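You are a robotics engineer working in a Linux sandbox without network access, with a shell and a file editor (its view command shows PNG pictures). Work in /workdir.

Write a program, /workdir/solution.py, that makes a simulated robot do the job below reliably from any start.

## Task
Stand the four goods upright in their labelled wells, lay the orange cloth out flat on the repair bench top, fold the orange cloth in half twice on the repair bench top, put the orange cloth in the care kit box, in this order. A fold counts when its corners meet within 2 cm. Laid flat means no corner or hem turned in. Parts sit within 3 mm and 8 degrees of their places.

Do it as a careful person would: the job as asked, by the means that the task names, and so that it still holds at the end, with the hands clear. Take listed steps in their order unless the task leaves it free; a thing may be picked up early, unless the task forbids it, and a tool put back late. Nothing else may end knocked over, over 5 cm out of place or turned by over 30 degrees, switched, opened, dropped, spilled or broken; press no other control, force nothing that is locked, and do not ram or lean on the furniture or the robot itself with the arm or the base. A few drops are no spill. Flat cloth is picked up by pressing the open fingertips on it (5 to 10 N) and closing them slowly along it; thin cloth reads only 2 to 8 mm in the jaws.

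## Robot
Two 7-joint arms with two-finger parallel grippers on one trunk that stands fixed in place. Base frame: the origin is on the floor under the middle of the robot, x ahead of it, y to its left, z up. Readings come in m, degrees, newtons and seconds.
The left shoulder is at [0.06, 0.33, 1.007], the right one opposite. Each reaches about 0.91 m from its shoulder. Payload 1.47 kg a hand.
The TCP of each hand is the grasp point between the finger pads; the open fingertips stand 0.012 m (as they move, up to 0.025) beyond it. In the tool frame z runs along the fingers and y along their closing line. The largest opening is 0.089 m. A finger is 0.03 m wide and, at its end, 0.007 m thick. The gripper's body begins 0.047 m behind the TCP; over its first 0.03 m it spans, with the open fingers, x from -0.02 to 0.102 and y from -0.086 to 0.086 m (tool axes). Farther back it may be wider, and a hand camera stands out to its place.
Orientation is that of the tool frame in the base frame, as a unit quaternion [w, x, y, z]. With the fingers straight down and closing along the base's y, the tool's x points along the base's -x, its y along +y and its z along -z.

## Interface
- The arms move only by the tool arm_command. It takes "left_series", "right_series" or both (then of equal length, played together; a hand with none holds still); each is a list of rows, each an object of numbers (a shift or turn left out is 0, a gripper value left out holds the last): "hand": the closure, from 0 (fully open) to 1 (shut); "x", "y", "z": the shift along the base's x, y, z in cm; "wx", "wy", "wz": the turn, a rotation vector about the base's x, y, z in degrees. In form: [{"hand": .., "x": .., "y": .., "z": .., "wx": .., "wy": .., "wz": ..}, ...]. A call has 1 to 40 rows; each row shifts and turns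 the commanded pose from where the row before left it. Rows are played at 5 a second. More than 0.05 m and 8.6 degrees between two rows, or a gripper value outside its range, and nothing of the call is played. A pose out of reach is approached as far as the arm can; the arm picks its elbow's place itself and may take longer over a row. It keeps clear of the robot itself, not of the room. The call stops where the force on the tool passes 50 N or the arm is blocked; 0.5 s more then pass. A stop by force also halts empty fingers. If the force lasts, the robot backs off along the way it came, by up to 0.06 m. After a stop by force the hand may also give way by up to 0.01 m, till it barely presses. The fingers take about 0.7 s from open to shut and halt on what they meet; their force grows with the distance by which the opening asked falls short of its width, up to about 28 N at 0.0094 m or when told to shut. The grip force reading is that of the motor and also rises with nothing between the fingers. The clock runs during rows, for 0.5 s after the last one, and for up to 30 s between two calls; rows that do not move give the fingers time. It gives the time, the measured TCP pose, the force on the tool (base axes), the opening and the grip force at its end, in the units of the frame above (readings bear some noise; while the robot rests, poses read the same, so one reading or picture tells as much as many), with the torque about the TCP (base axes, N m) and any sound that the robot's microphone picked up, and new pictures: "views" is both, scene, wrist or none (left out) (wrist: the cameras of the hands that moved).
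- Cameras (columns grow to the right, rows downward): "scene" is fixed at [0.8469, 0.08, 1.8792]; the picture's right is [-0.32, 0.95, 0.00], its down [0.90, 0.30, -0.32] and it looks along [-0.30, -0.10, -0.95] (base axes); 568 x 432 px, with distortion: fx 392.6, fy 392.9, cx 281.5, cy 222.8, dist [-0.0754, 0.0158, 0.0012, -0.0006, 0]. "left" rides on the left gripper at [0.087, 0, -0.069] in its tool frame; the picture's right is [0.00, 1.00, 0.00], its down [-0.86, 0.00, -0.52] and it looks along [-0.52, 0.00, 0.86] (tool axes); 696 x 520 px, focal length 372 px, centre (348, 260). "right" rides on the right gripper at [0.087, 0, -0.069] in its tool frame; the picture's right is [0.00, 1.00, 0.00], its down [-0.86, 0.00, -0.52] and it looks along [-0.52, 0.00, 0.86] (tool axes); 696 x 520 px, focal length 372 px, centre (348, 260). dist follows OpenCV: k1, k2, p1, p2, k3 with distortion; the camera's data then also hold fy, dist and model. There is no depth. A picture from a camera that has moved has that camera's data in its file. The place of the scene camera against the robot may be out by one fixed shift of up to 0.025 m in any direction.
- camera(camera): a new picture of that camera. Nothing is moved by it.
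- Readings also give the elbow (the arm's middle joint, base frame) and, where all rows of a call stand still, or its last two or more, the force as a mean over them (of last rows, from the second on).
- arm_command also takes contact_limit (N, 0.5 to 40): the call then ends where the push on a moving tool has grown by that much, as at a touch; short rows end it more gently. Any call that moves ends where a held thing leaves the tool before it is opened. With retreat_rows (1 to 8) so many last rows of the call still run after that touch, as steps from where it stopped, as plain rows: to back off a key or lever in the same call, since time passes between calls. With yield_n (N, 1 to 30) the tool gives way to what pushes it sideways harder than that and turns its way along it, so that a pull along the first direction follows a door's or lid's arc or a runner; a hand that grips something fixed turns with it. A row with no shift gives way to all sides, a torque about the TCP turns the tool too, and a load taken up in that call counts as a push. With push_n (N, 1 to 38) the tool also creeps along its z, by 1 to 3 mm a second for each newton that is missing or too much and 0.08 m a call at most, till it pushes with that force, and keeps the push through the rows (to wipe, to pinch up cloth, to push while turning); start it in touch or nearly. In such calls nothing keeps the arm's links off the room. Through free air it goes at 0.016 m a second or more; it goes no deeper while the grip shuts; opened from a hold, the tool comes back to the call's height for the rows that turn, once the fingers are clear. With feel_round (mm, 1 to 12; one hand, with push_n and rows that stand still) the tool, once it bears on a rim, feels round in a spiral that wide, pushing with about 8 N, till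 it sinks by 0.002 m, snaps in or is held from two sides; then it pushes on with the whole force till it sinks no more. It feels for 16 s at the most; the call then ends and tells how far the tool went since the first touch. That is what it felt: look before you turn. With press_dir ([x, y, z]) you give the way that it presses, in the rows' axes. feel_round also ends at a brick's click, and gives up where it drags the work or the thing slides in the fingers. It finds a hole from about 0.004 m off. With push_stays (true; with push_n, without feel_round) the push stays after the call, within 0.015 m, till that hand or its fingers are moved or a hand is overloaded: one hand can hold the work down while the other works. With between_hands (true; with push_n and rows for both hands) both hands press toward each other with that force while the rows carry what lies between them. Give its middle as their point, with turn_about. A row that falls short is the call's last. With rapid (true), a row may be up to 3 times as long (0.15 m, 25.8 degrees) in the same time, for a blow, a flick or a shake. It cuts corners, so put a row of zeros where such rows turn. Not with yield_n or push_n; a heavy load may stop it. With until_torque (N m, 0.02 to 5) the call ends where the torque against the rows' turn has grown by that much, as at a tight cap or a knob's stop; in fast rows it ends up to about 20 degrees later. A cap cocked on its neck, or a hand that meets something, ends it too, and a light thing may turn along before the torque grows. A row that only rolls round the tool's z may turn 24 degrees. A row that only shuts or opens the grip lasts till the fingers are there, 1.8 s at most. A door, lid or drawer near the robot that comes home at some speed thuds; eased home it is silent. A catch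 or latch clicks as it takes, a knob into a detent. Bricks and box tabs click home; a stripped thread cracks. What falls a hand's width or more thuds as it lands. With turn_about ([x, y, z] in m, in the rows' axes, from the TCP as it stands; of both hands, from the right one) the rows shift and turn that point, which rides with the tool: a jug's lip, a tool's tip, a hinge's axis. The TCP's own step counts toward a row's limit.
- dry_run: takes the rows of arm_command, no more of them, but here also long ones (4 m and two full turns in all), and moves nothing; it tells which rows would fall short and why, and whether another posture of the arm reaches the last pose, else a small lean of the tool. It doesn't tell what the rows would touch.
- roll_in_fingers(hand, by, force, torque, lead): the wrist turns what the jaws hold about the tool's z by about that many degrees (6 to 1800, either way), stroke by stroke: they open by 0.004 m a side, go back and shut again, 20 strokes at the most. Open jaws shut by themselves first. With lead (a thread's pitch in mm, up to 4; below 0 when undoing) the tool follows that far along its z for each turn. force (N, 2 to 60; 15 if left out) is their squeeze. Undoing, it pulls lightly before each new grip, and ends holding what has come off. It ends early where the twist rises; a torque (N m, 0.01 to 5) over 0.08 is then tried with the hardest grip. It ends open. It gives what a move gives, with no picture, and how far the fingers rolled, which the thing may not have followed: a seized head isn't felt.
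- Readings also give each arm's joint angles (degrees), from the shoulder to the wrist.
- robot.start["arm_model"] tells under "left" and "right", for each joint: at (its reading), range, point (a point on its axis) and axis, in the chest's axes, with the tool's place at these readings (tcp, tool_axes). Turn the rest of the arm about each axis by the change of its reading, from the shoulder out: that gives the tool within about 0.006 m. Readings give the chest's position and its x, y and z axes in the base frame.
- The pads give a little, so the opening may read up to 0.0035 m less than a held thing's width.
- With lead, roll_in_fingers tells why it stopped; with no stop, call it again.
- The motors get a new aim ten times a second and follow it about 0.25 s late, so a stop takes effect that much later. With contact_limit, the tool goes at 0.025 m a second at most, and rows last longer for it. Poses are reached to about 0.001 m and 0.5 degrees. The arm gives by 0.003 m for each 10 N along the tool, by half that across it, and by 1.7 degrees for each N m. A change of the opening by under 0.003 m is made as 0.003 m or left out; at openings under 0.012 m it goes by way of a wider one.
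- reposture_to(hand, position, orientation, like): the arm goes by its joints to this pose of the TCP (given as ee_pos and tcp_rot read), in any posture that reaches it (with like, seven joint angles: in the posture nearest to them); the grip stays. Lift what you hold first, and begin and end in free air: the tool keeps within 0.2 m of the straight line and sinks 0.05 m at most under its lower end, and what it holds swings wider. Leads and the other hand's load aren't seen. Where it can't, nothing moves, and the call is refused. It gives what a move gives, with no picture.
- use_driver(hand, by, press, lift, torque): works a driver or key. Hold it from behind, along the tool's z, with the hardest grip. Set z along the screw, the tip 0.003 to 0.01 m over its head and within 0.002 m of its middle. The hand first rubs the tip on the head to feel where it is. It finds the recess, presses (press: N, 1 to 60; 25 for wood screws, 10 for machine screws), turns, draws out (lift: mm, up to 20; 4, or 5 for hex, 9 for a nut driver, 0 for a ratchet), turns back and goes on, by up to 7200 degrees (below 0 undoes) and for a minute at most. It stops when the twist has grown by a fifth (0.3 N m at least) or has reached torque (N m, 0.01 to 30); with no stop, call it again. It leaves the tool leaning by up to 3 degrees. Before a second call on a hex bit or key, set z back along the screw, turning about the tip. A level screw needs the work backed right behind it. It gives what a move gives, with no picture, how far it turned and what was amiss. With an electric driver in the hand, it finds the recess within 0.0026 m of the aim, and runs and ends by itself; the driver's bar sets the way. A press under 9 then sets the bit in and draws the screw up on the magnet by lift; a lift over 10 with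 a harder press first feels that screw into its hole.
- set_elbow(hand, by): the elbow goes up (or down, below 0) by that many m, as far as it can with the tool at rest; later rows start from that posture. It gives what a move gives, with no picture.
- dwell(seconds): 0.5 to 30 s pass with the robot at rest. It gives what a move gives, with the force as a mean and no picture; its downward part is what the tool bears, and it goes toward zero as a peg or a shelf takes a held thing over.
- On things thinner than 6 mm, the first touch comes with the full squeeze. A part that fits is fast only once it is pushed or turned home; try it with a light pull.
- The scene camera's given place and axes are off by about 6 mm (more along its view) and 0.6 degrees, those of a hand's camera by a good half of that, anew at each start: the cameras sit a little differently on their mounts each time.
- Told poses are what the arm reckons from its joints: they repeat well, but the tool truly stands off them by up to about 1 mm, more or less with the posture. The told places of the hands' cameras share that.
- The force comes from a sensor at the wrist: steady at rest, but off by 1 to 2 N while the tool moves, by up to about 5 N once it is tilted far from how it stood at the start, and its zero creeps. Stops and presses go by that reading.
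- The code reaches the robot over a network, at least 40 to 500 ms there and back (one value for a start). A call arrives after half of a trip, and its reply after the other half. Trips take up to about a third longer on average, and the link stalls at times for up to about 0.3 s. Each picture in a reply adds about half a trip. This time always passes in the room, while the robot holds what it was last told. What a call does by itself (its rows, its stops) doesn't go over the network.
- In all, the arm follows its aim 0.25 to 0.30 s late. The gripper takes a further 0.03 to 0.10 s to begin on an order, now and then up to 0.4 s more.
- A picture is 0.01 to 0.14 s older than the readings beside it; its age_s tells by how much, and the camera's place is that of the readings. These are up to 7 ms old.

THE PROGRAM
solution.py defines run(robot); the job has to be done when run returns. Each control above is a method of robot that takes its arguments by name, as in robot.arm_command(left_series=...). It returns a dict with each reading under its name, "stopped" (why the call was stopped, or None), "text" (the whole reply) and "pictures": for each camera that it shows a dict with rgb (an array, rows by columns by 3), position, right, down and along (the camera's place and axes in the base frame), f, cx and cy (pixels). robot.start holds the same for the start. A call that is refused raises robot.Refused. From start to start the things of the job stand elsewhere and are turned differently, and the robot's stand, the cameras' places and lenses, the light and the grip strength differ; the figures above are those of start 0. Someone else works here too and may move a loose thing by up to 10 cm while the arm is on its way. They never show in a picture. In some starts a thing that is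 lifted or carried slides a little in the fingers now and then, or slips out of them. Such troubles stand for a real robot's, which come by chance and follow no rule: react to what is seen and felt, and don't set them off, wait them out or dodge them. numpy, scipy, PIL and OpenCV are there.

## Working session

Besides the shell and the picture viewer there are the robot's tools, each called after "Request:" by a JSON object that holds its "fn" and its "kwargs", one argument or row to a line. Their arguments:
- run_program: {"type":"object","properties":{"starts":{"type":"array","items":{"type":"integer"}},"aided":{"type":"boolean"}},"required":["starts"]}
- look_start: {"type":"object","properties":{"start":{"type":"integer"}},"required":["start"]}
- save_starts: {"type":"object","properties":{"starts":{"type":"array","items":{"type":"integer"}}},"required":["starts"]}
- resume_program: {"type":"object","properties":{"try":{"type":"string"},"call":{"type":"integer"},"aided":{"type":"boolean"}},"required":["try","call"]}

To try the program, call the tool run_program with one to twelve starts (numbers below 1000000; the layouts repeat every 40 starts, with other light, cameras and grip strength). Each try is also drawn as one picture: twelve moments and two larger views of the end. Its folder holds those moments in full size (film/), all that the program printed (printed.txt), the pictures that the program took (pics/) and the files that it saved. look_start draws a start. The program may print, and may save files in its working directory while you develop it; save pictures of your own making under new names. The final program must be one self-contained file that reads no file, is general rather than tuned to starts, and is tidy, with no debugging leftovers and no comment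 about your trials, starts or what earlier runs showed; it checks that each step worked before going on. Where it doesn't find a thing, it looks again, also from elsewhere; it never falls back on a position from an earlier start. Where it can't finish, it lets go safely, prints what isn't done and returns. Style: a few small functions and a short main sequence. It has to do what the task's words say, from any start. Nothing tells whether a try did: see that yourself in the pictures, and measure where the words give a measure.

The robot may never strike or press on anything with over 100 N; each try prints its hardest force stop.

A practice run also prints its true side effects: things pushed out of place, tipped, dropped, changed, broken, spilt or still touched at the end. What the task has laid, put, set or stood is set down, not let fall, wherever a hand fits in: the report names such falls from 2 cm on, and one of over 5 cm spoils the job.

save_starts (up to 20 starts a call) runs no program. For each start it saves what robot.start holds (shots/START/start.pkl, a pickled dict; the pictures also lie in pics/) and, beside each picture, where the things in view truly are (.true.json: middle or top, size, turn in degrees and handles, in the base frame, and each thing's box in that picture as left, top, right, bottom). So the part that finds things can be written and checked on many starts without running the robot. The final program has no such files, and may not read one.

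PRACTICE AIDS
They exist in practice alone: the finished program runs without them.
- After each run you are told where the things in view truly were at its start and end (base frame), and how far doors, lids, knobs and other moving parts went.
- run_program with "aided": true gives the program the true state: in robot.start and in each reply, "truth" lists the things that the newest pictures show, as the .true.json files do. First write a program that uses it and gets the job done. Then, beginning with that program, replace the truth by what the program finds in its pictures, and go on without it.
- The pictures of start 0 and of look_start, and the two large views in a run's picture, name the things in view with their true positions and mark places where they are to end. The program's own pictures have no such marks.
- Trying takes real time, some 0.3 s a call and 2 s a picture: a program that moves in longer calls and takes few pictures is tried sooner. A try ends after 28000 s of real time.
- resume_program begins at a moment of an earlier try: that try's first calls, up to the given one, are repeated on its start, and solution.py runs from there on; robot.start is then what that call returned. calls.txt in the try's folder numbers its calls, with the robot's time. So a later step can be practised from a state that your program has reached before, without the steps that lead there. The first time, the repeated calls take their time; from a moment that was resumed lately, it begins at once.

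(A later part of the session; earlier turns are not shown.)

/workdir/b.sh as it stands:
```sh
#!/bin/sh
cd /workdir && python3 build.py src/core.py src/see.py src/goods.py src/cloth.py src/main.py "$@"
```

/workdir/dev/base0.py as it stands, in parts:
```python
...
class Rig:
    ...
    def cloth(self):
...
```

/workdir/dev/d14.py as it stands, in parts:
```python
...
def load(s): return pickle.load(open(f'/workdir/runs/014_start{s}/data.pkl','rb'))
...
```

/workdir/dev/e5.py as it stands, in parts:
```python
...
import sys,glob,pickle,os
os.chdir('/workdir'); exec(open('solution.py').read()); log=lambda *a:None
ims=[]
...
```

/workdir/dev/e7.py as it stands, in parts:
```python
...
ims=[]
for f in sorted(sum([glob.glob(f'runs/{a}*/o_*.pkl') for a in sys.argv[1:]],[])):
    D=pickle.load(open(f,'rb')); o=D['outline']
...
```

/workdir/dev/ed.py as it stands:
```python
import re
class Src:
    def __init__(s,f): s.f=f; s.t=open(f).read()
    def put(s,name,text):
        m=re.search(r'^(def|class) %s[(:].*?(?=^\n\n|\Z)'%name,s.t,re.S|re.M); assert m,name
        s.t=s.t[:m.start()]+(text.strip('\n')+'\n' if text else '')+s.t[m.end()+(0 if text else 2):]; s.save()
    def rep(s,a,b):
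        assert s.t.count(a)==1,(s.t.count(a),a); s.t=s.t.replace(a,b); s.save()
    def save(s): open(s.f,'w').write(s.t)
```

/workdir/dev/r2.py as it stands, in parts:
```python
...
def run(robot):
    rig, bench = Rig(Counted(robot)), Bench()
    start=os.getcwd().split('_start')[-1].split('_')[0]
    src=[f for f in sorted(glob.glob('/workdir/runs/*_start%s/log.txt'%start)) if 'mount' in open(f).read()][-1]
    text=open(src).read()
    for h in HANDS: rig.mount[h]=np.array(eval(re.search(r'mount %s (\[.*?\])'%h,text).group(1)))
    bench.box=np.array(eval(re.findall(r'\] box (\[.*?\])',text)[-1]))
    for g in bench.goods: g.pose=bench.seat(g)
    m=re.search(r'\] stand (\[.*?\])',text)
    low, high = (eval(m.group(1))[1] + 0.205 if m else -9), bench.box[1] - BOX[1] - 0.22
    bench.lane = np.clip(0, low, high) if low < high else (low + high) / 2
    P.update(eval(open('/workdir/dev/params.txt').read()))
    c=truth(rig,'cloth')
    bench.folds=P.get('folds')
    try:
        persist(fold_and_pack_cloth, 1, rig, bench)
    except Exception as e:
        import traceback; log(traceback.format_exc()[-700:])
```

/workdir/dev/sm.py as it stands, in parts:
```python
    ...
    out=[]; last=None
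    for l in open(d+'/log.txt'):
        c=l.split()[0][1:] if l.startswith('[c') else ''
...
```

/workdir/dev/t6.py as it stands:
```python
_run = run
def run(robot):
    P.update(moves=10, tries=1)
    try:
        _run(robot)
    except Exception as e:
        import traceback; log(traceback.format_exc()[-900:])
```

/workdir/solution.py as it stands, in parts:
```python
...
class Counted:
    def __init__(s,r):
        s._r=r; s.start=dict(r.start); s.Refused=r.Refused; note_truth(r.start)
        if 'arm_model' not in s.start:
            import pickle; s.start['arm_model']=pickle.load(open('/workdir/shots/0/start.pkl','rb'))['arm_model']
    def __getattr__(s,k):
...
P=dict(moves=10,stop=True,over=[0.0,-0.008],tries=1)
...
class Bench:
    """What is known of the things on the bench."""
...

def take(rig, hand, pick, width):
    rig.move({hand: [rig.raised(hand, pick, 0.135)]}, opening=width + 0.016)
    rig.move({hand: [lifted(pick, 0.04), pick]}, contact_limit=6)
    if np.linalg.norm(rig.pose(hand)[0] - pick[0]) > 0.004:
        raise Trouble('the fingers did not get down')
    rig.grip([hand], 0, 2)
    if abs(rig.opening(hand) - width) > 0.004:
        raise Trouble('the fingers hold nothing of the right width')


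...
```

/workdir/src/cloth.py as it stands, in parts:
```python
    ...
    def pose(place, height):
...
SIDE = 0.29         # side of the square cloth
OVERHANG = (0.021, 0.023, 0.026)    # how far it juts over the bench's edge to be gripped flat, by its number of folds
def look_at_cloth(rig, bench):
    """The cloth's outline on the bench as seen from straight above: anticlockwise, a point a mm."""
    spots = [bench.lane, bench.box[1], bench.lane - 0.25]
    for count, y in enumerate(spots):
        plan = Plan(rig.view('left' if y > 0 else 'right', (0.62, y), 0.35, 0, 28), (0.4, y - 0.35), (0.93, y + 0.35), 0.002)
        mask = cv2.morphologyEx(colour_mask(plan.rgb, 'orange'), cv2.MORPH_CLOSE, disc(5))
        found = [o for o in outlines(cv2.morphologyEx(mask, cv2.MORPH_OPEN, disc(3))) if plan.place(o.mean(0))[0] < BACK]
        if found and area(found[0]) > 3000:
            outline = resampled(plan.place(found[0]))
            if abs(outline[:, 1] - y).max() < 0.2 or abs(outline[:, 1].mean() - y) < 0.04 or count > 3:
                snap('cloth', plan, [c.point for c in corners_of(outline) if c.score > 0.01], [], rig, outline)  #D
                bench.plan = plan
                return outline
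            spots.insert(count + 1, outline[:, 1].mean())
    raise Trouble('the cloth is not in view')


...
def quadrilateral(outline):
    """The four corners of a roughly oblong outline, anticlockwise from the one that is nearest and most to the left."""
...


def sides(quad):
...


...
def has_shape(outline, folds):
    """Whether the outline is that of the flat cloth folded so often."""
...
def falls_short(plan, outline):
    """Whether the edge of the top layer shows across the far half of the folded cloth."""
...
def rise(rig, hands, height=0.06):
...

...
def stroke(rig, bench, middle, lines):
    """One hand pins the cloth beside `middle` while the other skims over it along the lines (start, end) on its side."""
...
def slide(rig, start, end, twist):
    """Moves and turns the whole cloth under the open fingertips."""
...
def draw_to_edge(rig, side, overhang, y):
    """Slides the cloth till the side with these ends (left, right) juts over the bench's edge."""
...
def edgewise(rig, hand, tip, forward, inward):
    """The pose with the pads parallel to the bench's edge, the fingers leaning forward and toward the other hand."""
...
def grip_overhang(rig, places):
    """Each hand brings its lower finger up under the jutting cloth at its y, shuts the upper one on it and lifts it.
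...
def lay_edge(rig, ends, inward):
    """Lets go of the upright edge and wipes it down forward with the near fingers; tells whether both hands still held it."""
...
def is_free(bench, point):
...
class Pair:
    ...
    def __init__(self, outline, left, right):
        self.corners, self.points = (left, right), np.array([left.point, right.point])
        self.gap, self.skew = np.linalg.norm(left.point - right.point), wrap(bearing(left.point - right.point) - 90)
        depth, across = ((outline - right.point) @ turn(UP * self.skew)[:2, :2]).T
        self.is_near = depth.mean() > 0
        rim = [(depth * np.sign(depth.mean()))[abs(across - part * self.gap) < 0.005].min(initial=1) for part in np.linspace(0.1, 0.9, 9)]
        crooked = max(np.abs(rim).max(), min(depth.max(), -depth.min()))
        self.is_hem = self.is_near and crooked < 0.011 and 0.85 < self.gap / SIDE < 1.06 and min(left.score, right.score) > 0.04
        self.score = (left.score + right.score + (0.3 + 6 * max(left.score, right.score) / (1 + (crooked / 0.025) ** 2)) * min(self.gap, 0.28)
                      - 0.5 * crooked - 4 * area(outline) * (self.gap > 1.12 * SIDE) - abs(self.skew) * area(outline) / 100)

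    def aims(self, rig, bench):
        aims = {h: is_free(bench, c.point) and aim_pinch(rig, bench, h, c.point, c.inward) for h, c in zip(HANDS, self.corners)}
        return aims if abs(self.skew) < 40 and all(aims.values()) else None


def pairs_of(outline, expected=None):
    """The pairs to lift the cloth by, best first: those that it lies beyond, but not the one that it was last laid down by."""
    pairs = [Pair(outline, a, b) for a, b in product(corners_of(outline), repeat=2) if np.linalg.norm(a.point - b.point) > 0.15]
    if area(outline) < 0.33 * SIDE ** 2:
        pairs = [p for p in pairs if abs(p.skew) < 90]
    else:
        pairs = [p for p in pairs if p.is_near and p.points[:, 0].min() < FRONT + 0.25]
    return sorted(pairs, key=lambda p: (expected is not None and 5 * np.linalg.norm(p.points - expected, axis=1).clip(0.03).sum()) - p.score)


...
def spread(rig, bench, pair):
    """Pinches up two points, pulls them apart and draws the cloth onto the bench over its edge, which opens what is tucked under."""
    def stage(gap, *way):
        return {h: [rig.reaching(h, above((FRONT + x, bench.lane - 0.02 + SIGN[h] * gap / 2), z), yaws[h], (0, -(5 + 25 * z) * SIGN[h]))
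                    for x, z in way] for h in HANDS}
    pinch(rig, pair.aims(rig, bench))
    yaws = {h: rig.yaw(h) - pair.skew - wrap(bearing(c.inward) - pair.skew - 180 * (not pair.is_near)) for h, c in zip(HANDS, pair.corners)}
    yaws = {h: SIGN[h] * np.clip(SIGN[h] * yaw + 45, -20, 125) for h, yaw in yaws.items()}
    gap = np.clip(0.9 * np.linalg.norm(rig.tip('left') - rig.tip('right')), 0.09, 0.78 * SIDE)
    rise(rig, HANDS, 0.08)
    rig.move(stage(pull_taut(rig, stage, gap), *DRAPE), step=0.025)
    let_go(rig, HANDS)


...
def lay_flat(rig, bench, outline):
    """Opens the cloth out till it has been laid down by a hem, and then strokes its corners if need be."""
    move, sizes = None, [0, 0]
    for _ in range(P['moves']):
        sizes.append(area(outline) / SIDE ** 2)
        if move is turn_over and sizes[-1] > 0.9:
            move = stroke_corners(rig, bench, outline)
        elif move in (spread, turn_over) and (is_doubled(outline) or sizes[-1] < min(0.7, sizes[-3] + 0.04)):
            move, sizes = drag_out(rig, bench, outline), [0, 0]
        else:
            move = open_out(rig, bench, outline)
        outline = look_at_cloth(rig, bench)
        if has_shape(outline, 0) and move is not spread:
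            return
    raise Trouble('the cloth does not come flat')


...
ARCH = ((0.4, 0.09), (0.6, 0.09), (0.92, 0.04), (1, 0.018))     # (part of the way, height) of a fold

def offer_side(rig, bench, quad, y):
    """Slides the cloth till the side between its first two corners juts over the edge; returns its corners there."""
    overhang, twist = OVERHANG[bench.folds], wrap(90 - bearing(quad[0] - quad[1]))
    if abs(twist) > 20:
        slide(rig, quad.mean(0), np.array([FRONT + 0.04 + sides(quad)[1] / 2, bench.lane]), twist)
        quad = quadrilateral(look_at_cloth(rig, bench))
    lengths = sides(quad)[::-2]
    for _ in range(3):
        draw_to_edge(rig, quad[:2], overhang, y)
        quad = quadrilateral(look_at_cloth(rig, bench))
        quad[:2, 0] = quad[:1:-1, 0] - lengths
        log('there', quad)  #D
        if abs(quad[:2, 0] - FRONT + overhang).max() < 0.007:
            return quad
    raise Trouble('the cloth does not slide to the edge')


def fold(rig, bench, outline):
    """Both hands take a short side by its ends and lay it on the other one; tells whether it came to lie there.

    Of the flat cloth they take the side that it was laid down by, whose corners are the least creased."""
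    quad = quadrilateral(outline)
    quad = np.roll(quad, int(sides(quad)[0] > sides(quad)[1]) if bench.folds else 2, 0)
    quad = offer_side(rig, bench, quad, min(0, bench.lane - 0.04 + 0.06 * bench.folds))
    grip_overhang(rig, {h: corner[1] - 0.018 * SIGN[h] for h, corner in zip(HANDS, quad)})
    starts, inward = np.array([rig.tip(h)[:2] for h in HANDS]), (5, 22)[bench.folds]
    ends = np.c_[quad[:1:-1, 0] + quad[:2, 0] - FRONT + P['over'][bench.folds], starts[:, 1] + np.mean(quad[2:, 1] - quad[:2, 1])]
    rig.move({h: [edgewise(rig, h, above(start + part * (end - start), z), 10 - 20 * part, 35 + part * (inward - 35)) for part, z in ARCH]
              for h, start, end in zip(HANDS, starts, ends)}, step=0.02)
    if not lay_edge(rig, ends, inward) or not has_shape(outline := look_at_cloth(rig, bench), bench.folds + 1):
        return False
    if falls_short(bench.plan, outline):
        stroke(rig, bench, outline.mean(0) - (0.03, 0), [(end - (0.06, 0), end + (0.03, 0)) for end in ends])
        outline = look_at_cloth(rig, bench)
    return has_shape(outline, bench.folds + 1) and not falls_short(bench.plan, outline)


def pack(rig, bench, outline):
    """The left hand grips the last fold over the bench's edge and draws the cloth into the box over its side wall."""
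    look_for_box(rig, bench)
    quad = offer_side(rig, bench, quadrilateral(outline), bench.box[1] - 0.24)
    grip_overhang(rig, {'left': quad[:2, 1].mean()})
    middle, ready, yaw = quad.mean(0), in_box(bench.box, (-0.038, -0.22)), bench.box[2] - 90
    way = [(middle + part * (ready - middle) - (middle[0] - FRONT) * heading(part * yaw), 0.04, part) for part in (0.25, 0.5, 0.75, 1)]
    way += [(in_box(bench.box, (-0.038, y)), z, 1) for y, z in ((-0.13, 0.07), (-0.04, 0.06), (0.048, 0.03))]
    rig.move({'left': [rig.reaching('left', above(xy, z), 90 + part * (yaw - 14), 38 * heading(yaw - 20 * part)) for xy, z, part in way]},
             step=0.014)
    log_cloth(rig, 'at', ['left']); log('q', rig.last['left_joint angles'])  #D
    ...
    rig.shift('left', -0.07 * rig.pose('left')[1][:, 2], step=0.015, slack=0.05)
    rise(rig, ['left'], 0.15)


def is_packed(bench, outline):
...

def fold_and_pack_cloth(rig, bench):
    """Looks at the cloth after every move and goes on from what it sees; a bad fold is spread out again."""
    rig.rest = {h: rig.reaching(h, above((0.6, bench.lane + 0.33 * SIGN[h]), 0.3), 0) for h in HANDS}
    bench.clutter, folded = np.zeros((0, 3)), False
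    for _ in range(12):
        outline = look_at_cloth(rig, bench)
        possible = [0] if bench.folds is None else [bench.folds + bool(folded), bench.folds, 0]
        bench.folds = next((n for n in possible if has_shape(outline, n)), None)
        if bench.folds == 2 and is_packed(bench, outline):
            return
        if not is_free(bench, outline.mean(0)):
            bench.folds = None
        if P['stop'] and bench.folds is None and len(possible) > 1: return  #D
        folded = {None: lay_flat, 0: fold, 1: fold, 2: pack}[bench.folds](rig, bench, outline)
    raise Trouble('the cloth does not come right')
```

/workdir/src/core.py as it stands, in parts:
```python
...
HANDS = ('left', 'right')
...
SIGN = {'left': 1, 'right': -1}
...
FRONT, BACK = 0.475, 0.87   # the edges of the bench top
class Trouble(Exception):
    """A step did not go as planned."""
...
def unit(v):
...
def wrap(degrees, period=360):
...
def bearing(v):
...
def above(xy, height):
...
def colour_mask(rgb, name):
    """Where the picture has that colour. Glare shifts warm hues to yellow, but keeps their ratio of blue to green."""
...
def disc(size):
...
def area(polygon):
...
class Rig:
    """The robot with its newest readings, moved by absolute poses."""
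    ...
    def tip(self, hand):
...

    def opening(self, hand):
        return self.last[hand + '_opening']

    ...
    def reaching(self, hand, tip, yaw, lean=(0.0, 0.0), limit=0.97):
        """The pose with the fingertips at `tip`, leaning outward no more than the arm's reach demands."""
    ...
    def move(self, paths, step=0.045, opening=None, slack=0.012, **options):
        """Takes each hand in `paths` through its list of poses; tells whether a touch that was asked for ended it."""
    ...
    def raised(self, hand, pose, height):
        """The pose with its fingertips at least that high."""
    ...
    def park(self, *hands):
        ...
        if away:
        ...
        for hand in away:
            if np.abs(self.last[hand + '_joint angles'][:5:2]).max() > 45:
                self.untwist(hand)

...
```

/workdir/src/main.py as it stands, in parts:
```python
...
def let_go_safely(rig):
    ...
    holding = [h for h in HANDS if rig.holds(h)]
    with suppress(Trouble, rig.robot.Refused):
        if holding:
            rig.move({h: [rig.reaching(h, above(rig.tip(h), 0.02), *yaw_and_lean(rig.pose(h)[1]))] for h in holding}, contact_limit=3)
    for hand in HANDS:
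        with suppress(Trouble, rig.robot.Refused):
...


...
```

View /workdir/v/m.png

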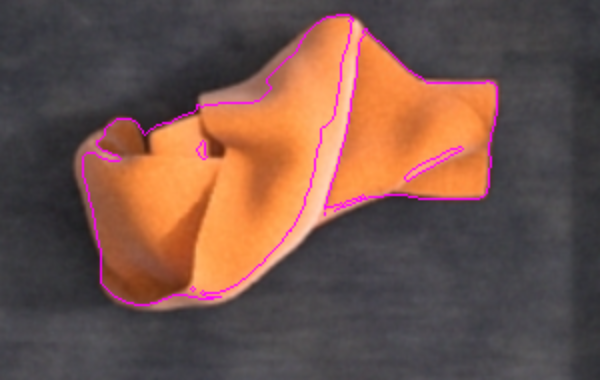

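```bash
cd /workdir && python3 - <<'E'
exec(open('dev/ed.py').read())
s=Src('src/cloth.py')
s.rep("colour_mask(plan.rgb, 'orange'), cv2.MORPH_CLOSE, disc(5))","colour_mask(plan.rgb, 'orange'), cv2.MORPH_CLOSE, disc(15))")
s.rep("""        self.is_hem = self.is_near and crooked < 0.011 and 0.85 < self.gap / SIDE < 1.06 and min(left.score, right.score) > 0.04
""","""        self.is_hem = (self.is_near and crooked < 0.011 and 0.85 < self.gap / SIDE < 1.06 and min(left.score, right.score) > 0.04
                       and self.points[:, 0].mean() > FRONT)
""")
s.rep("""        return aims if abs(self.skew) < 40 and all(aims.values()) else None
""","""        if abs(self.skew) > 40 or not all(aims.values()):
            return None
        left, right = (position[:2] - 0.027 * way + np.outer((0, 0.03, 0.06), axes[:2, 0]) for (position, axes), way in aims.values())
        return aims if np.linalg.norm(left[:, None] - right, axis=2).min() > 0.125 else None
""")
s.rep("p.is_near and p.points[:, 0].min() < FRONT + 0.25]","p.is_near and p.points[:, 0].min() < FRONT + 0.25 and (abs(p.skew) < 50 or area(outline) < 0.85 * SIDE ** 2)]")
s.rep("""    rise(rig, HANDS, 0.08)
    rig.move(stage(""","""    rig.move({h: [rig.raised(h, rig.pose(h), 0.05), rig.reaching(h, above(rig.tip(h), 0.13), yaws[h], (0, -8 * SIGN[h]))] for h in HANDS}, step=0.03)
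    rig.move(stage(""")
s.rep("""        if has_shape(outline, 0) and move is not spread:
            return
""","""        if has_shape(outline, 0) and move is not spread:
            bench.folds = 0
            return outline
""")
s.put('offer_side','''
def offer_side(rig, bench, quad, y):
    """Slides the cloth till the side between its first two corners juts over the edge; returns its corners there."""
    overhang, twist = OVERHANG[bench.folds], wrap(90 - bearing(quad[0] - quad[1]))
    if abs(twist) > 20:
        slide(rig, quad.mean(0), np.array([FRONT + 0.02 + sides(quad)[1] / 2, y]), twist)
        if not has_shape(outline := look_at_cloth(rig, bench), bench.folds):
            raise Trouble('the cloth has wrinkled')
        quad = quadrilateral(outline)
    lengths = sides(quad)[::-2]
    for _ in range(3):
        draw_to_edge(rig, quad[:2], overhang, y)
        quad = quadrilateral(look_at_cloth(rig, bench))
        log('seen', quad[:2, 0])  #D
        quad[:2, 0] = np.minimum(quad[:1:-1, 0] - lengths, quad[:2, 0] + 0.002)    # what droops looks shorter than it is
        log('there', quad)  #D
        if abs(quad[:2, 0] - FRONT + overhang).max() < 0.007:
            return quad
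    raise Trouble('the cloth does not slide to the edge')
''')
s.put('fold','''
def fold(rig, bench, outline):
    """Both hands take a short side by its ends and lay it on the other one; if it falls short, it is stroked forward."""
    quad = quadrilateral(outline)
    quad = offer_side(rig, bench, np.roll(quad, int(sides(quad)[0] > 1.4 * sides(quad)[1]), 0), min(0, bench.lane - 0.04 + 0.06 * bench.folds))
    grip_overhang(rig, {h: corner[1] - 0.018 * SIGN[h] for h, corner in zip(HANDS, quad)})
    starts, inward = np.array([rig.tip(h)[:2] for h in HANDS]), (5, 22)[bench.folds]
    ends = np.c_[quad[:1:-1, 0] + quad[:2, 0] - FRONT + P['over'][bench.folds], starts[:, 1] + np.mean(quad[2:, 1] - quad[:2, 1])]
    rig.move({h: [edgewise(rig, h, above(start + part * (end - start), z), 10 - 20 * part, 35 + part * (inward - 35)) for part, z in ARCH]
              for h, start, end in zip(HANDS, starts, ends)}, step=0.02)
    held, folds, bench.folds = lay_edge(rig, ends, inward), bench.folds + 1, None
    outline = look_at_cloth(rig, bench)
    if held and has_shape(outline, folds) and falls_short(bench.plan, outline):
        stroke(rig, bench, outline.mean(0) - (0.03, 0), [(end - (0.06, 0), end + (0.03, 0)) for end in ends])
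        outline = look_at_cloth(rig, bench)
    if held and has_shape(outline, folds) and not falls_short(bench.plan, outline):
        bench.folds = folds
    return outline
''')
s.rep("""    rise(rig, ['left'], 0.15)
""","""    rise(rig, ['left'], 0.15)
    return look_at_cloth(rig, bench)
""")
s.put('fold_and_pack_cloth','''
def fold_and_pack_cloth(rig, bench):
    """Goes on from what is seen after each step; a cloth that has lost its shape is laid flat again."""
    rig.rest = {h: rig.reaching(h, above((0.6, bench.lane + 0.33 * SIGN[h]), 0.3), 0) for h in HANDS}
    bench.clutter = np.zeros((0, 3))
    outline = look_at_cloth(rig, bench)
    for _ in range(12):
        in_shape = bench.folds is not None and has_shape(outline, bench.folds)
        if in_shape and bench.folds == 2 and is_packed(bench, outline):
            return
        if not in_shape or not is_free(bench, outline.mean(0)):
            if P['stop'] and _: return  #D
            bench.folds = None
        outline = {None: lay_flat, 0: fold, 1: fold, 2: pack}[bench.folds](rig, bench, outline)
    raise Trouble('the cloth does not come right')
''')
g=Src('src/goods.py')
g.rep("""def take(rig, hand, pick, width):
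""","""def take(rig, hand, pick, width):
    if rig.twist(hand) > 75:
        rig.park(hand)
""")
c=Src('src/core.py')
c.rep("if np.abs(self.last[hand + '_joint angles'][:5:2]).max() > 45:","if self.twist(hand) > 45:")
c.rep("""    def opening(self, hand):""","""    def twist(self, hand):
        return np.abs(self.last[hand + '_joint angles'][:5:2]).max()

    def opening(self, hand):""")
m=Src('src/main.py')
m.rep("""    with suppress(Trouble, rig.robot.Refused):
        if holding:""","""    with suppress(Trouble, rig.robot.Refused):
        if np.linalg.norm(apart := rig.tip('left') - rig.tip('right')) < 0.2:
            rig.move({h: [(rig.pose(h)[0] + 0.03 * SIGN[h] * unit(apart * (1, 1, 0)), rig.pose(h)[1])] for h in HANDS}, slack=np.inf)
        if holding:""")
m.rep("\n\n\n\ndef run","\n\n\ndef run")
E
./b.sh dev/t6.py; python3 -c "import ast;ast.parse(open('solution.py').read())"
cat > dev/e8.py <<'E'
# offline: which pair would be pinched in first heaps
import glob,pickle,sys
exec(open('solution.py').read().replace('_run = run','_run=0'))
def log(*a): pass
class R: start=pickle.load(open('shots/0/start.pkl','rb'))
rig=Rig(R); 
for d in sorted(glob.glob('runs/03[156]_*')):
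    fs=sorted(glob.glob(d+'/o_*.pkl'))
    if not fs: continue
    import re; b=Bench(); b.box=np.array(eval(re.findall(r'\] box (\[.*?\])',open(d+'/log.txt').read())[0])); b.lane=min(0,b.box[1]-.322)
    o=pickle.load(open(fs[0],'rb'))['outline']; ps=pairs_of(o)
    print(d[5:].replace('_start',':'),len(ps),next((k for k,p in enumerate(ps) if p.aims(rig,b)),None),end=' | ')
E
python3 dev/e8.py
```

```text
031:0 6 0 | 031:1 10 0 | 031:2 18 4 | 031:3 9 0 | 031:4 5 0 | 031:5 20 5 | 031:6 2 None | 031:7 14 0 | 035:10 8 None | 035:11 14 1 | 035:13 3 0 | 035:14 4 None | 035:8 14 0 | 035:9 7 4 | 036:12 8 0 | 036:13 3 0 | 036:14 5 None | 036:16 11 None | 036:17 3 0 | 036:18 13 2 | 036:19 3 None | 036:21 15 0 | 036:22 11 5 | 036:23 12 None | 
```

Request:
{"fn": "run_program", "kwargs": {
  "starts": [19,24,25,26,27,28,29,30,31],
  "aided": true
}}

```text
start 19: the program ran to its end; ended at 707 s after 277 calls; force stops 0; side effects: none; picture: runs/037_start19/film.png
truly, at the start (base frame, m): screen spray middle [0.636, -0.412, 0.808], turned -132.0 degrees; green tube of cotton buds middle [0.548, -0.336, 0.801], turned -101.0 degrees; red dust brush middle [0.697, -0.217, 0.815], turned -94.0 degrees; yellow felt squeegee middle [0.692, -0.285, 0.802], turned -94.0 degrees; orange cloth middle [0.571, -0.022, 0.783], its own corners [[0.539, -0.044, 0.773], [0.6, -0.094, 0.761], [0.531, -0.048, 0.767], [0.579, 0.095, 0.761]], 20% lying open; repair bench top top [0.825, 0.26, 0.76], turned -90.0 degrees; care kit box top [0.615, 0.28, 0.764], turned -90.0 degrees; bagged phone case middle [0.587, -0.823, 0.903], turned 160.0 degrees; bagged phone case middle [0.625, -0.823, 0.903], turned 160.0 degrees; care kit box middle [0.65, 0.28,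 0.773], turned -90.0 degrees; bagged phone case middle [0.663, -0.823, 0.903], turned 160.0 degrees
truly, at the end (base frame, m): screen spray middle [0.752, 0.358, 0.812], turned -72.0 degrees; green tube of cotton buds middle [0.751, 0.314, 0.805], turned 41.0 degrees; red dust brush middle [0.752, 0.277, 0.813], turned -53.0 degrees; yellow felt squeegee middle [0.751, 0.219, 0.8], turned -90.0 degrees; orange cloth middle [0.696, -0.072, 0.762], its own corners [[0.782, -0.206, 0.761], [0.761, 0.068, 0.761], [0.762, 0.062, 0.763], [0.784, -0.198, 0.765]], 49% lying open; repair bench top top [0.825, 0.26, 0.76], turned -90.0 degrees; care kit box top [0.615, 0.28, 0.764], turned -90.0 degrees; care kit box middle [0.65, 0.28, 0.773], turned -90.0 degrees; goods stand middle [0.696, -0.2, 0.773], turned -94.0 degrees; phone main board middle [0.84, 0.26, 0.761], turned -78.0 degrees; job card middle [0.795, 0.5, 0.76], turned -90.0 degrees; screen cleaning sponge middle [0.9, 0.39, 0.77]
truly, parts that move: holder clamp knob turns from 0 (shut) to 5400 (open) degrees: 0 at the start, 0 to 0 on the way, 0 at the end; tweezers leg turns from 0 (shut) to 5 (open) degrees: -0 at the start, -0 to -0 on the way, -0 at the end; holder jaw slides from 0 (shut) to 45 (open) mm: 0 at the start, 0 to 0 on the way, 0 at the end
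The goods and the folded cloth are in the box.

start 24: the program ran to its end; ended at 845 s after 354 calls; force stops 0; side effects: none; picture: runs/037_start24/film.png
truly, at the start (base frame, m): screen spray middle [0.501, -0.44, 0.808], turned 171.0 degrees; green tube of cotton buds middle [0.708, -0.299, 0.801], turned -116.0 degrees; red dust brush middle [0.583, -0.383, 0.815], turned -91.0 degrees; yellow felt squeegee middle [0.582, -0.451, 0.802], turned -91.0 degrees; orange cloth middle [0.596, -0.066, 0.782], its own corners [[0.554, -0.089, 0.761], [0.62, -0.149, 0.761], [0.562, -0.089, 0.782], [0.613, 0.066, 0.761]], 20% lying open; repair bench top top [0.825, 0.21, 0.76], turned -90.0 degrees; care kit box top [0.615, 0.23, 0.764], turned -90.0 degrees; goods stand middle [0.583, -0.365, 0.771], turned -91.0 degrees
truly, at the end (base frame, m): screen spray middle [0.756, 0.308, 0.812], turned -127.0 degrees; green tube of cotton buds middle [0.757, 0.263, 0.805], turned 19.0 degrees; red dust brush middle [0.758, 0.225, 0.813], turned -23.0 degrees; yellow felt squeegee middle [0.759, 0.166, 0.8], turned -89.0 degrees; orange cloth middle [0.63, -0.135, 0.762], its own corners [[0.483, 0.0, 0.764], [0.773, 0.015, 0.762], [0.779, -0.269, 0.775], [0.494, -0.269, 0.761]], 97% lying open; repair bench top top [0.825, 0.21, 0.76], turned -90.0 degrees; care kit box top [0.62, 0.227, 0.764], turned -89.0 degrees; care kit box middle [0.656, 0.227, 0.773], turned -89.0 degrees; goods stand middle [0.584, -0.363, 0.772], turned -91.0 degrees; phone main board middle [0.84, 0.21, 0.761], turned -78.0 degrees; job card middle [0.795, 0.45, 0.76], turned -90.0 degrees; screen cleaning sponge middle [0.9, 0.34, 0.77]
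truly, parts that move: holder clamp knob turns from 0 (shut) to 5400 (open) degrees: 0 at the start, 0 to 0 on the way, 0 at the end; heating plate knob turns from 0 (shut) to 120 (open) degrees: 0 at the start, 0 to 0 on the way, 0 at the end
Not done: fold and pack cloth (the cloth does not come flat)
Not done: the cloth is not packed.

start 25: the program ran to its end; ended at 710 s after 292 calls; force stops 0; side effects: none; picture: runs/037_start25/film.png
truly, at the start (base frame, m): screen spray middle [0.537, -0.449, 0.808], turned -73.0 degrees; green tube of cotton buds middle [0.701, -0.24, 0.801], turned -51.0 degrees; red dust brush middle [0.541, -0.264, 0.815], turned -95.0 degrees; yellow felt squeegee middle [0.535, -0.332, 0.802], turned -95.0 degrees; orange cloth middle [0.598, 0.029, 0.781], its own corners [[0.545, 0.034, 0.776], [0.592, -0.053, 0.761], [0.529, 0.004, 0.785], [0.692, 0.115, 0.763]], 20% lying open; repair bench top top [0.825, 0.26, 0.76], turned -90.0 degrees; care kit box top [0.615, 0.28, 0.764], turned -90.0 degrees; goods stand middle [0.543, -0.246, 0.771], turned -95.0 degrees; care kit box middle [0.65, 0.28, 0.773], turned -90.0 degrees
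truly, at the end (base frame, m): screen spray middle [0.752, 0.354, 0.812], turned -17.0 degrees; green tube of cotton buds middle [0.754, 0.31, 0.805], turned 24.0 degrees; red dust brush middle [0.755, 0.27, 0.813], turned 40.0 degrees; yellow felt squeegee middle [0.759, 0.213, 0.8], turned -88.0 degrees; orange cloth middle [0.622, 0.269, 0.767], its own corners [[0.703, 0.212, 0.765], [0.697, 0.21, 0.765], [0.706, 0.234, 0.769], [0.704, 0.209, 0.766]], 27% lying open; repair bench top top [0.825, 0.26, 0.76], turned -90.0 degrees; care kit box top [0.618, 0.27, 0.764], turned -88.0 degrees; care kit box middle [0.654, 0.271, 0.773], turned -88.0 degrees; goods stand middle [0.542, -0.244, 0.771], turned -95.0 degrees; phone main board middle [0.84, 0.26, 0.761], turned -78.0 degrees; job card middle [0.795, 0.5, 0.76], turned -90.0 degrees; screen cleaning sponge middle [0.9, 0.39, 0.77]
truly, parts that move: heating plate knob turns from 0 (shut) to 120 (open) degrees: 0 at the start, 0 to 0 on the way, 0 at the end; holder jaw slides from 0 (shut) to 45 (open) mm: 0 at the start, 0 to 0 on the way, 0 at the end; holder clamp knob turns from 0 (shut) to 5400 (open) degrees: 0 at the start, 0 to 0 on the way, 0 at the end
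The goods and the folded cloth are in the box.

start 26: the program ran to its end; ended at 703 s after 286 calls; force stops 0; side effects: none; picture: runs/037_start26/film.png
truly, at the start (base frame, m): screen spray middle [0.51, -0.131, 0.808], turned -55.0 degrees; green tube of cotton buds middle [0.65, -0.142, 0.801], turned -30.0 degrees; red dust brush middle [0.599, -0.341, 0.815], turned -85.0 degrees; yellow felt squeegee middle [0.606, -0.409, 0.802], turned -85.0 degrees; orange cloth middle [0.641, 0.029, 0.779], its own corners [[0.589, 0.015, 0.761], [0.647, -0.093, 0.761], [0.589, -0.024, 0.773], [0.608, 0.126, 0.761]], 24% lying open; repair bench top top [0.825, 0.26, 0.76], turned -90.0 degrees; care kit box top [0.615, 0.28, 0.764], turned -90.0 degrees; bagged phone case middle [0.587, -0.823, 0.903], turned 160.0 degrees; bagged phone case middle [0.625, -0.823, 0.903], turned 160.0 degrees; bagged phone case middle [0.663, -0.823, 0.903], turned 160.0 degrees; bagged phone case middle [0.701, -0.823, 0.903], turned 160.0 degrees; bagged phone case middle [0.755, -0.823, 0.901], turned 160.0 degrees; care kit box middle [0.65, 0.28, 0.773], turned -90.0 degrees; bagged phone case middle [0.809, -0.823, 0.901], turned 160.0 degrees
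truly, at the end (base frame, m): screen spray middle [0.751, 0.359, 0.812], turned -16.0 degrees; green tube of cotton buds middle [0.75, 0.314, 0.805], turned 76.0 degrees; red dust brush middle [0.75, 0.277, 0.813], turned -34.0 degrees; yellow felt squeegee middle [0.749, 0.218, 0.8], turned -91.0 degrees; orange cloth middle [0.664, -0.068, 0.761], its own corners [[0.809, -0.175, 0.778], [0.544, -0.204, 0.761], [0.507, 0.064, 0.761], [0.781, 0.06, 0.772]], 96% lying open; repair bench top top [0.825, 0.26, 0.76], turned -90.0 degrees; care kit box top [0.613, 0.281, 0.764], turned -90.0 degrees; goods stand middle [0.597, -0.325, 0.772], turned -85.0 degrees; care kit box middle [0.649, 0.281, 0.773], turned -90.0 degrees; phone main board middle [0.84, 0.26, 0.761], turned -78.0 degrees; job card middle [0.795, 0.5, 0.76], turned -90.0 degrees; screen cleaning sponge middle [0.9, 0.39, 0.77]
truly, parts that move: holder jaw slides from 0 (shut) to 45 (open) mm: 0 at the start, 0 to 0 on the way, 0 at the end; heating plate knob turns from 0 (shut) to 120 (open) degrees: 0 at the start, 0 to 0 on the way, 0 at the end; holder clamp knob turns from 0 (shut) to 5400 (open) degrees: 0 at the start, 0 to 0 on the way, 0 at the end
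Not done: fold and pack cloth (the cloth does not come flat)
Not done: the cloth is not packed.

start 27: the program ran to its end; ended at 914 s after 321 calls; force stops 0; side effects: none; picture: runs/037_start27/film.png
truly, at the start (base frame, m): screen spray middle [0.723, -0.297, 0.808], turned 1.0 degrees; green tube of cotton buds middle [0.76, -0.417, 0.801], turned 76.0 degrees; red dust brush middle [0.564, -0.344, 0.815], turned -92.0 degrees; yellow felt squeegee middle [0.561, -0.412, 0.802], turned -92.0 degrees; orange cloth middle [0.586, 0.008, 0.787], its own corners [[0.541, -0.011, 0.761], [0.627, -0.05, 0.761], [0.585, -0.044, 0.838], [0.583, 0.127, 0.761]], 20% lying open; repair bench top top [0.825, 0.26, 0.76], turned -90.0 degrees; care kit box top [0.615, 0.28, 0.764], turned -90.0 degrees; bagged phone case middle [0.587, -0.823, 0.903], turned 160.0 degrees; bagged phone case middle [0.625, -0.823, 0.903], turned 160.0 degrees; care kit box middle [0.65, 0.28, 0.773], turned -90.0 degrees; bagged phone case middle [0.663, -0.823, 0.903], turned 160.0 degrees; bagged phone case middle [0.701, -0.823, 0.903], turned 160.0 degrees
truly, at the end (base frame, m): screen spray middle [0.752, 0.358, 0.812], turned 54.0 degrees; green tube of cotton buds middle [0.752, 0.314, 0.805], turned -130.0 degrees; red dust brush middle [0.752, 0.276, 0.813], turned -34.0 degrees; yellow felt squeegee middle [0.751, 0.218, 0.8], turned -90.0 degrees; orange cloth middle [0.658, -0.058, 0.761], its own corners [[0.801, 0.056, 0.774], [0.769, -0.177, 0.774], [0.503, -0.193, 0.761], [0.536, 0.084, 0.771]], 95% lying open; repair bench top top [0.825, 0.26, 0.76], turned -90.0 degrees; care kit box top [0.615, 0.28, 0.764], turned -90.0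 degrees; goods stand middle [0.567, -0.324, 0.771], turned -92.0 degrees; care kit box middle [0.65, 0.28, 0.773], turned -90.0 degrees; phone main board middle [0.84, 0.26, 0.761], turned -78.0 degrees; job card middle [0.795, 0.5, 0.76], turned -90.0 degrees; screen cleaning sponge middle [0.9, 0.39, 0.77]
truly, parts that move: heating plate knob turns from 0 (shut) to 120 (open) degrees: 0 at the start, 0 to 0 on the way, 0 at the end; holder jaw slides from 0 (shut) to 45 (open) mm: 0 at the start, 0 to 0 on the way, 0 at the end; holder clamp knob turns from 0 (shut) to 5400 (open) degrees: 0 at the start, 0 to 0 on the way, 0 at the end
Not done: fold and pack cloth (the cloth does not come flat)
Not done: the cloth is not packed.

start 28: the program ran to its end; ended at 758 s after 301 calls; force stops 0; side effects: none; picture: runs/037_start28/film.png
truly, at the start (base frame, m): screen spray middle [0.552, -0.033, 0.808], turned 142.0 degrees; green tube of cotton buds middle [0.747, -0.215, 0.771], turned 62.0 degrees; red dust brush middle [0.668, -0.137, 0.815], turned -100.0 degrees; yellow felt squeegee middle [0.656, -0.204, 0.802], turned -100.0 degrees; orange cloth middle [0.633, 0.102, 0.783], its own corners [[0.59, 0.085, 0.761], [0.68, 0.042, 0.761], [0.623, 0.052, 0.831], [0.63, 0.22, 0.761]], 21% lying open; repair bench top top [0.825, 0.36, 0.76], turned -90.0 degrees; care kit box top [0.615, 0.38, 0.764], turned -90.0 degrees; bagged phone case middle [0.587, -0.723, 0.903], turned 160.0 degrees; bagged phone case middle [0.625, -0.723, 0.903], turned 160.0 degrees; bagged phone case middle [0.663, -0.723, 0.903], turned 160.0 degrees; bagged phone case middle [0.701, -0.723, 0.903], turned 160.0 degrees; bagged phone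 case middle [0.755, -0.723, 0.901], turned 160.0 degrees; bagged phone case middle [0.809, -0.723, 0.901], turned 160.0 degrees; bagged phone case middle [0.861, -0.723, 0.903], turned 160.0 degrees
truly, at the end (base frame, m): screen spray middle [0.748, 0.455, 0.812], turned -159.0 degrees; green tube of cotton buds middle [0.746, 0.409, 0.805], turned -6.0 degrees; red dust brush middle [0.746, 0.372, 0.813], turned -40.0 degrees; yellow felt squeegee middle [0.747, 0.315, 0.8], turned -90.0 degrees; orange cloth middle [0.654, 0.056, 0.761], its own corners [[0.793, 0.136, 0.762], [0.781, -0.063, 0.771], [0.506, -0.087, 0.761], [0.509, 0.149, 0.764]], 87% lying open; repair bench top top [0.825, 0.36, 0.76], turned -90.0 degrees; care kit box top [0.61, 0.376, 0.764], turned -90.0 degrees; care kit box middle [0.646, 0.376, 0.773], turned -90.0 degrees; goods stand middle [0.671, -0.12, 0.772], turned -101.0 degrees; phone main board middle [0.84, 0.36, 0.761], turned -78.0 degrees; job card middle [0.795, 0.6, 0.76], turned -90.0 degrees; screen cleaning sponge middle [0.9, 0.49, 0.77]
truly, parts that move: tweezers leg turns from 0 (shut) to 5 (open) degrees: -0 at the start, -0 to -0 on the way, -0 at the end; holder clamp knob turns from 0 (shut) to 5400 (open) degrees: 0 at the start, 0 to 0 on the way, 0 at the end; holder jaw slides from 0 (shut) to 45 (open) mm: 0 at the start, 0 to 0 on the way, 0 at the end; heating plate knob turns from 0 (shut) to 120 (open) degrees: 0 at the start, 0 to 0 on the way, 0 at the end
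Not done: fold and pack cloth (the cloth does not come flat)
Not done: the cloth is not packed.

start 29: the program ran to its end; ended at 725 s after 284 calls; force stops 0; side effects: none; picture: runs/037_start29/film.png
truly, at the start (base frame, m): screen spray middle [0.542, -0.299, 0.814], turned 165.0 degrees; green tube of cotton buds middle [0.526, -0.076, 0.801], turned 12.0 degrees; red dust brush middle [0.582, -0.299, 0.815], turned -87.0 degrees; yellow felt squeegee middle [0.585, -0.367, 0.802], turned -87.0 degrees; orange cloth middle [0.656, 0.039, 0.789], its own corners [[0.611, 0.035, 0.761], [0.671, -0.043, 0.78], [0.623, -0.048, 0.77], [0.691, 0.16, 0.763]], 17% lying open; repair bench top top [0.825, 0.31, 0.76], turned -90.0 degrees; care kit box top [0.615, 0.33, 0.764], turned -90.0 degrees; bagged phone case middle [0.587, -0.773, 0.903], turned 160.0 degrees; bagged phone case middle [0.625, -0.773, 0.903], turned 160.0 degrees; bagged phone case middle [0.663, -0.773, 0.903], turned 160.0 degrees; bagged phone case middle [0.701, -0.773, 0.903], turned 160.0 degrees; care kit box middle [0.65, 0.33, 0.773], turned -90.0 degrees; bagged phone case middle [0.755, -0.773, 0.901], turned 160.0 degrees; bagged phone case middle [0.809, -0.773, 0.901], turned 160.0 degrees; bagged phone case middle [0.861, -0.773, 0.903], turned 160.0 degrees; phone main board middle [0.84, 0.31, 0.761], turned -78.0 degrees
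truly, at the end (base frame, m): screen spray middle [0.752, 0.41, 0.812], turned -142.0 degrees; green tube of cotton buds middle [0.751, 0.365, 0.805], turned 134.0 degrees; red dust brush middle [0.753, 0.327, 0.813], turned -43.0 degrees; yellow felt squeegee middle [0.753, 0.27, 0.8], turned -90.0 degrees; orange cloth middle [0.663, -0.028, 0.763], its own corners [[0.583, 0.028, 0.772], [0.764, -0.127, 0.77], [0.796, 0.082, 0.771], [0.536, 0.058, 0.778]], 66% lying open; repair bench top top [0.825, 0.31, 0.76], turned -90.0 degrees; care kit box top [0.615, 0.33, 0.764], turned -90.0 degrees; goods stand middle [0.58, -0.281, 0.771], turned -87.0 degrees; care kit box middle [0.651, 0.331, 0.773], turned -90.0 degrees; phone main board middle [0.84, 0.31, 0.761], turned -78.0 degrees; job card middle [0.795, 0.55, 0.76], turned -90.0 degrees; screen cleaning sponge middle [0.9, 0.44, 0.77]
truly, parts that move: heating plate knob turns from 0 (shut) to 120 (open) degrees: 0 at the start, 0 to 0 on the way, 0 at the end; tweezers leg turns from 0 (shut) to 5 (open) degrees: -0 at the start, -0 to -0 on the way, -0 at the end; holder jaw slides from 0 (shut) to 45 (open) mm: 0 at the start, 0 to 0 on the way, 0 at the end; holder clamp knob turns from 0 (shut) to 5400 (open) degrees: 0 at the start, 0 to 0 on the way, 0 at the end
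Not done: fold and pack cloth (the cloth does not come flat)
Not done: the cloth is not packed.

start 30: the program ran to its end; ended at 694 s after 279 calls; force stops 0; side effects: none; picture: runs/037_start30/film.png
truly, at the start (base frame, m): screen spray middle [0.488, -0.336, 0.808], turned 72.0 degrees; green tube of cotton buds middle [0.724, -0.275, 0.801], turned 149.0 degrees; red dust brush middle [0.571, -0.335, 0.815], turned -88.0 degrees; yellow felt squeegee middle [0.574, -0.403, 0.802], turned -88.0 degrees; orange cloth middle [0.619, 0.033, 0.78], its own corners [[0.584, 0.0, 0.761], [0.682, -0.07, 0.761], [0.623, -0.052, 0.782], [0.604, 0.17, 0.761]], 27% lying open; repair bench top top [0.825, 0.26, 0.76], turned -90.0 degrees; care kit box top [0.615, 0.28, 0.764], turned -90.0 degrees; bagged phone case middle [0.587, -0.823, 0.903], turned 160.0 degrees; care kit box middle [0.65, 0.28, 0.773], turned -90.0 degrees; bagged phone case middle [0.625, -0.823, 0.903], turned 160.0 degrees; bagged phone case middle [0.663, -0.823, 0.903], turned 160.0 degrees
truly, at the end (base frame, m): screen spray middle [0.752, 0.357, 0.812], turned 124.0 degrees; green tube of cotton buds middle [0.753, 0.313, 0.805], turned -66.0 degrees; red dust brush middle [0.753, 0.274, 0.813], turned -40.0 degrees; yellow felt squeegee middle [0.752, 0.217, 0.8], turned -89.0 degrees; orange cloth middle [0.619, 0.275, 0.767], its own corners [[0.697, 0.211, 0.765], [0.686, 0.204, 0.767], [0.693, 0.207, 0.765], [0.701, 0.23, 0.767]], 27% lying open; repair bench top top [0.825, 0.26, 0.76], turned -90.0 degrees; care kit box top [0.615, 0.279, 0.764], turned -90.0 degrees; goods stand middle [0.57, -0.317, 0.771], turned -88.0 degrees; care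 kit box middle [0.651, 0.279, 0.773], turned -90.0 degrees; phone main board middle [0.84, 0.26, 0.761], turned -78.0 degrees; job card middle [0.795, 0.5, 0.76], turned -90.0 degrees; screen cleaning sponge middle [0.9, 0.39, 0.77]
truly, parts that move: heating plate knob turns from 0 (shut) to 120 (open) degrees: 0 at the start, 0 to 0 on the way, 0 at the end; holder clamp knob turns from 0 (shut) to 5400 (open) degrees: 0 at the start, 0 to 0 on the way, 0 at the end; tweezers leg turns from 0 (shut) to 5 (open) degrees: -0 at the start, -0 to -0 on the way, -0 at the end; holder jaw slides from 0 (shut) to 45 (open) mm: 0 at the start, 0 to 0 on the way, 0 at the end
The goods and the folded cloth are in the box.

start 31: the program ran to its end; ended at 755 s after 277 calls; force stops 0; side effects: none; picture: runs/037_start31/film.png
truly, at the start (base frame, m): screen spray middle [0.531, -0.196, 0.814], turned -73.0 degrees; green tube of cotton buds middle [0.711, -0.244, 0.801], turned -73.0 degrees; red dust brush middle [0.559, -0.287, 0.815], turned -99.0 degrees; yellow felt squeegee middle [0.548, -0.354, 0.802], turned -99.0 degrees; orange cloth middle [0.653, -0.04, 0.777], its own corners [[0.621, -0.073, 0.761], [0.708, -0.125, 0.761], [0.631, -0.118, 0.779], [0.605, 0.112, 0.761]], 26% lying open; repair bench top top [0.825, 0.26, 0.76], turned -90.0 degrees; care kit box top [0.615, 0.28, 0.764], turned -90.0 degrees; goods stand middle [0.562, -0.269, 0.771], turned -99.0 degrees; care kit box middle [0.65, 0.28, 0.773], turned -90.0 degrees
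truly, at the end (base frame, m): screen spray middle [0.754, 0.359, 0.812], turned -29.0 degrees; green tube of cotton buds middle [0.755, 0.313, 0.805], turned -15.0 degrees; red dust brush middle [0.754, 0.277, 0.813], turned -53.0 degrees; yellow felt squeegee middle [0.753, 0.219, 0.8], turned -89.0 degrees; orange cloth middle [0.592, -0.084, 0.76], its own corners [[0.458, 0.054, 0.739], [0.455, -0.231, 0.756], [0.747, -0.224, 0.762], [0.733, 0.06, 0.772]], 96% lying open; repair bench top top [0.825, 0.26, 0.76], turned -90.0 degrees; care kit box top [0.617, 0.281, 0.764], turned -91.0 degrees; care kit box middle [0.653, 0.281, 0.773], turned -91.0 degrees; goods stand middle [0.564, -0.265, 0.772], turned -99.0 degrees; phone main board middle [0.84, 0.26, 0.761], turned -78.0 degrees; job card middle [0.795, 0.5, 0.76], turned -90.0 degrees; screen cleaning sponge middle [0.9, 0.39, 0.77]
truly, parts that move: heating plate knob turns from 0 (shut) to 120 (open) degrees: 0 at the start, 0 to 0 on the way, 0 at the end; holder clamp knob turns from 0 (shut) to 5400 (open) degrees: 0 at the start, 0 to 0 on the way, 0 at the end; tweezers leg turns from 0 (shut) to 5 (open) degrees: -0 at the start, -0 to -0 on the way, -0 at the end; holder jaw slides from 0 (shut) to 45 (open) mm: 0 at the start, 0 to 0 on the way, 0 at the end
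Not done: fold and pack cloth (the cloth does not slide to the edge)
Not done: the cloth is not packed.
```

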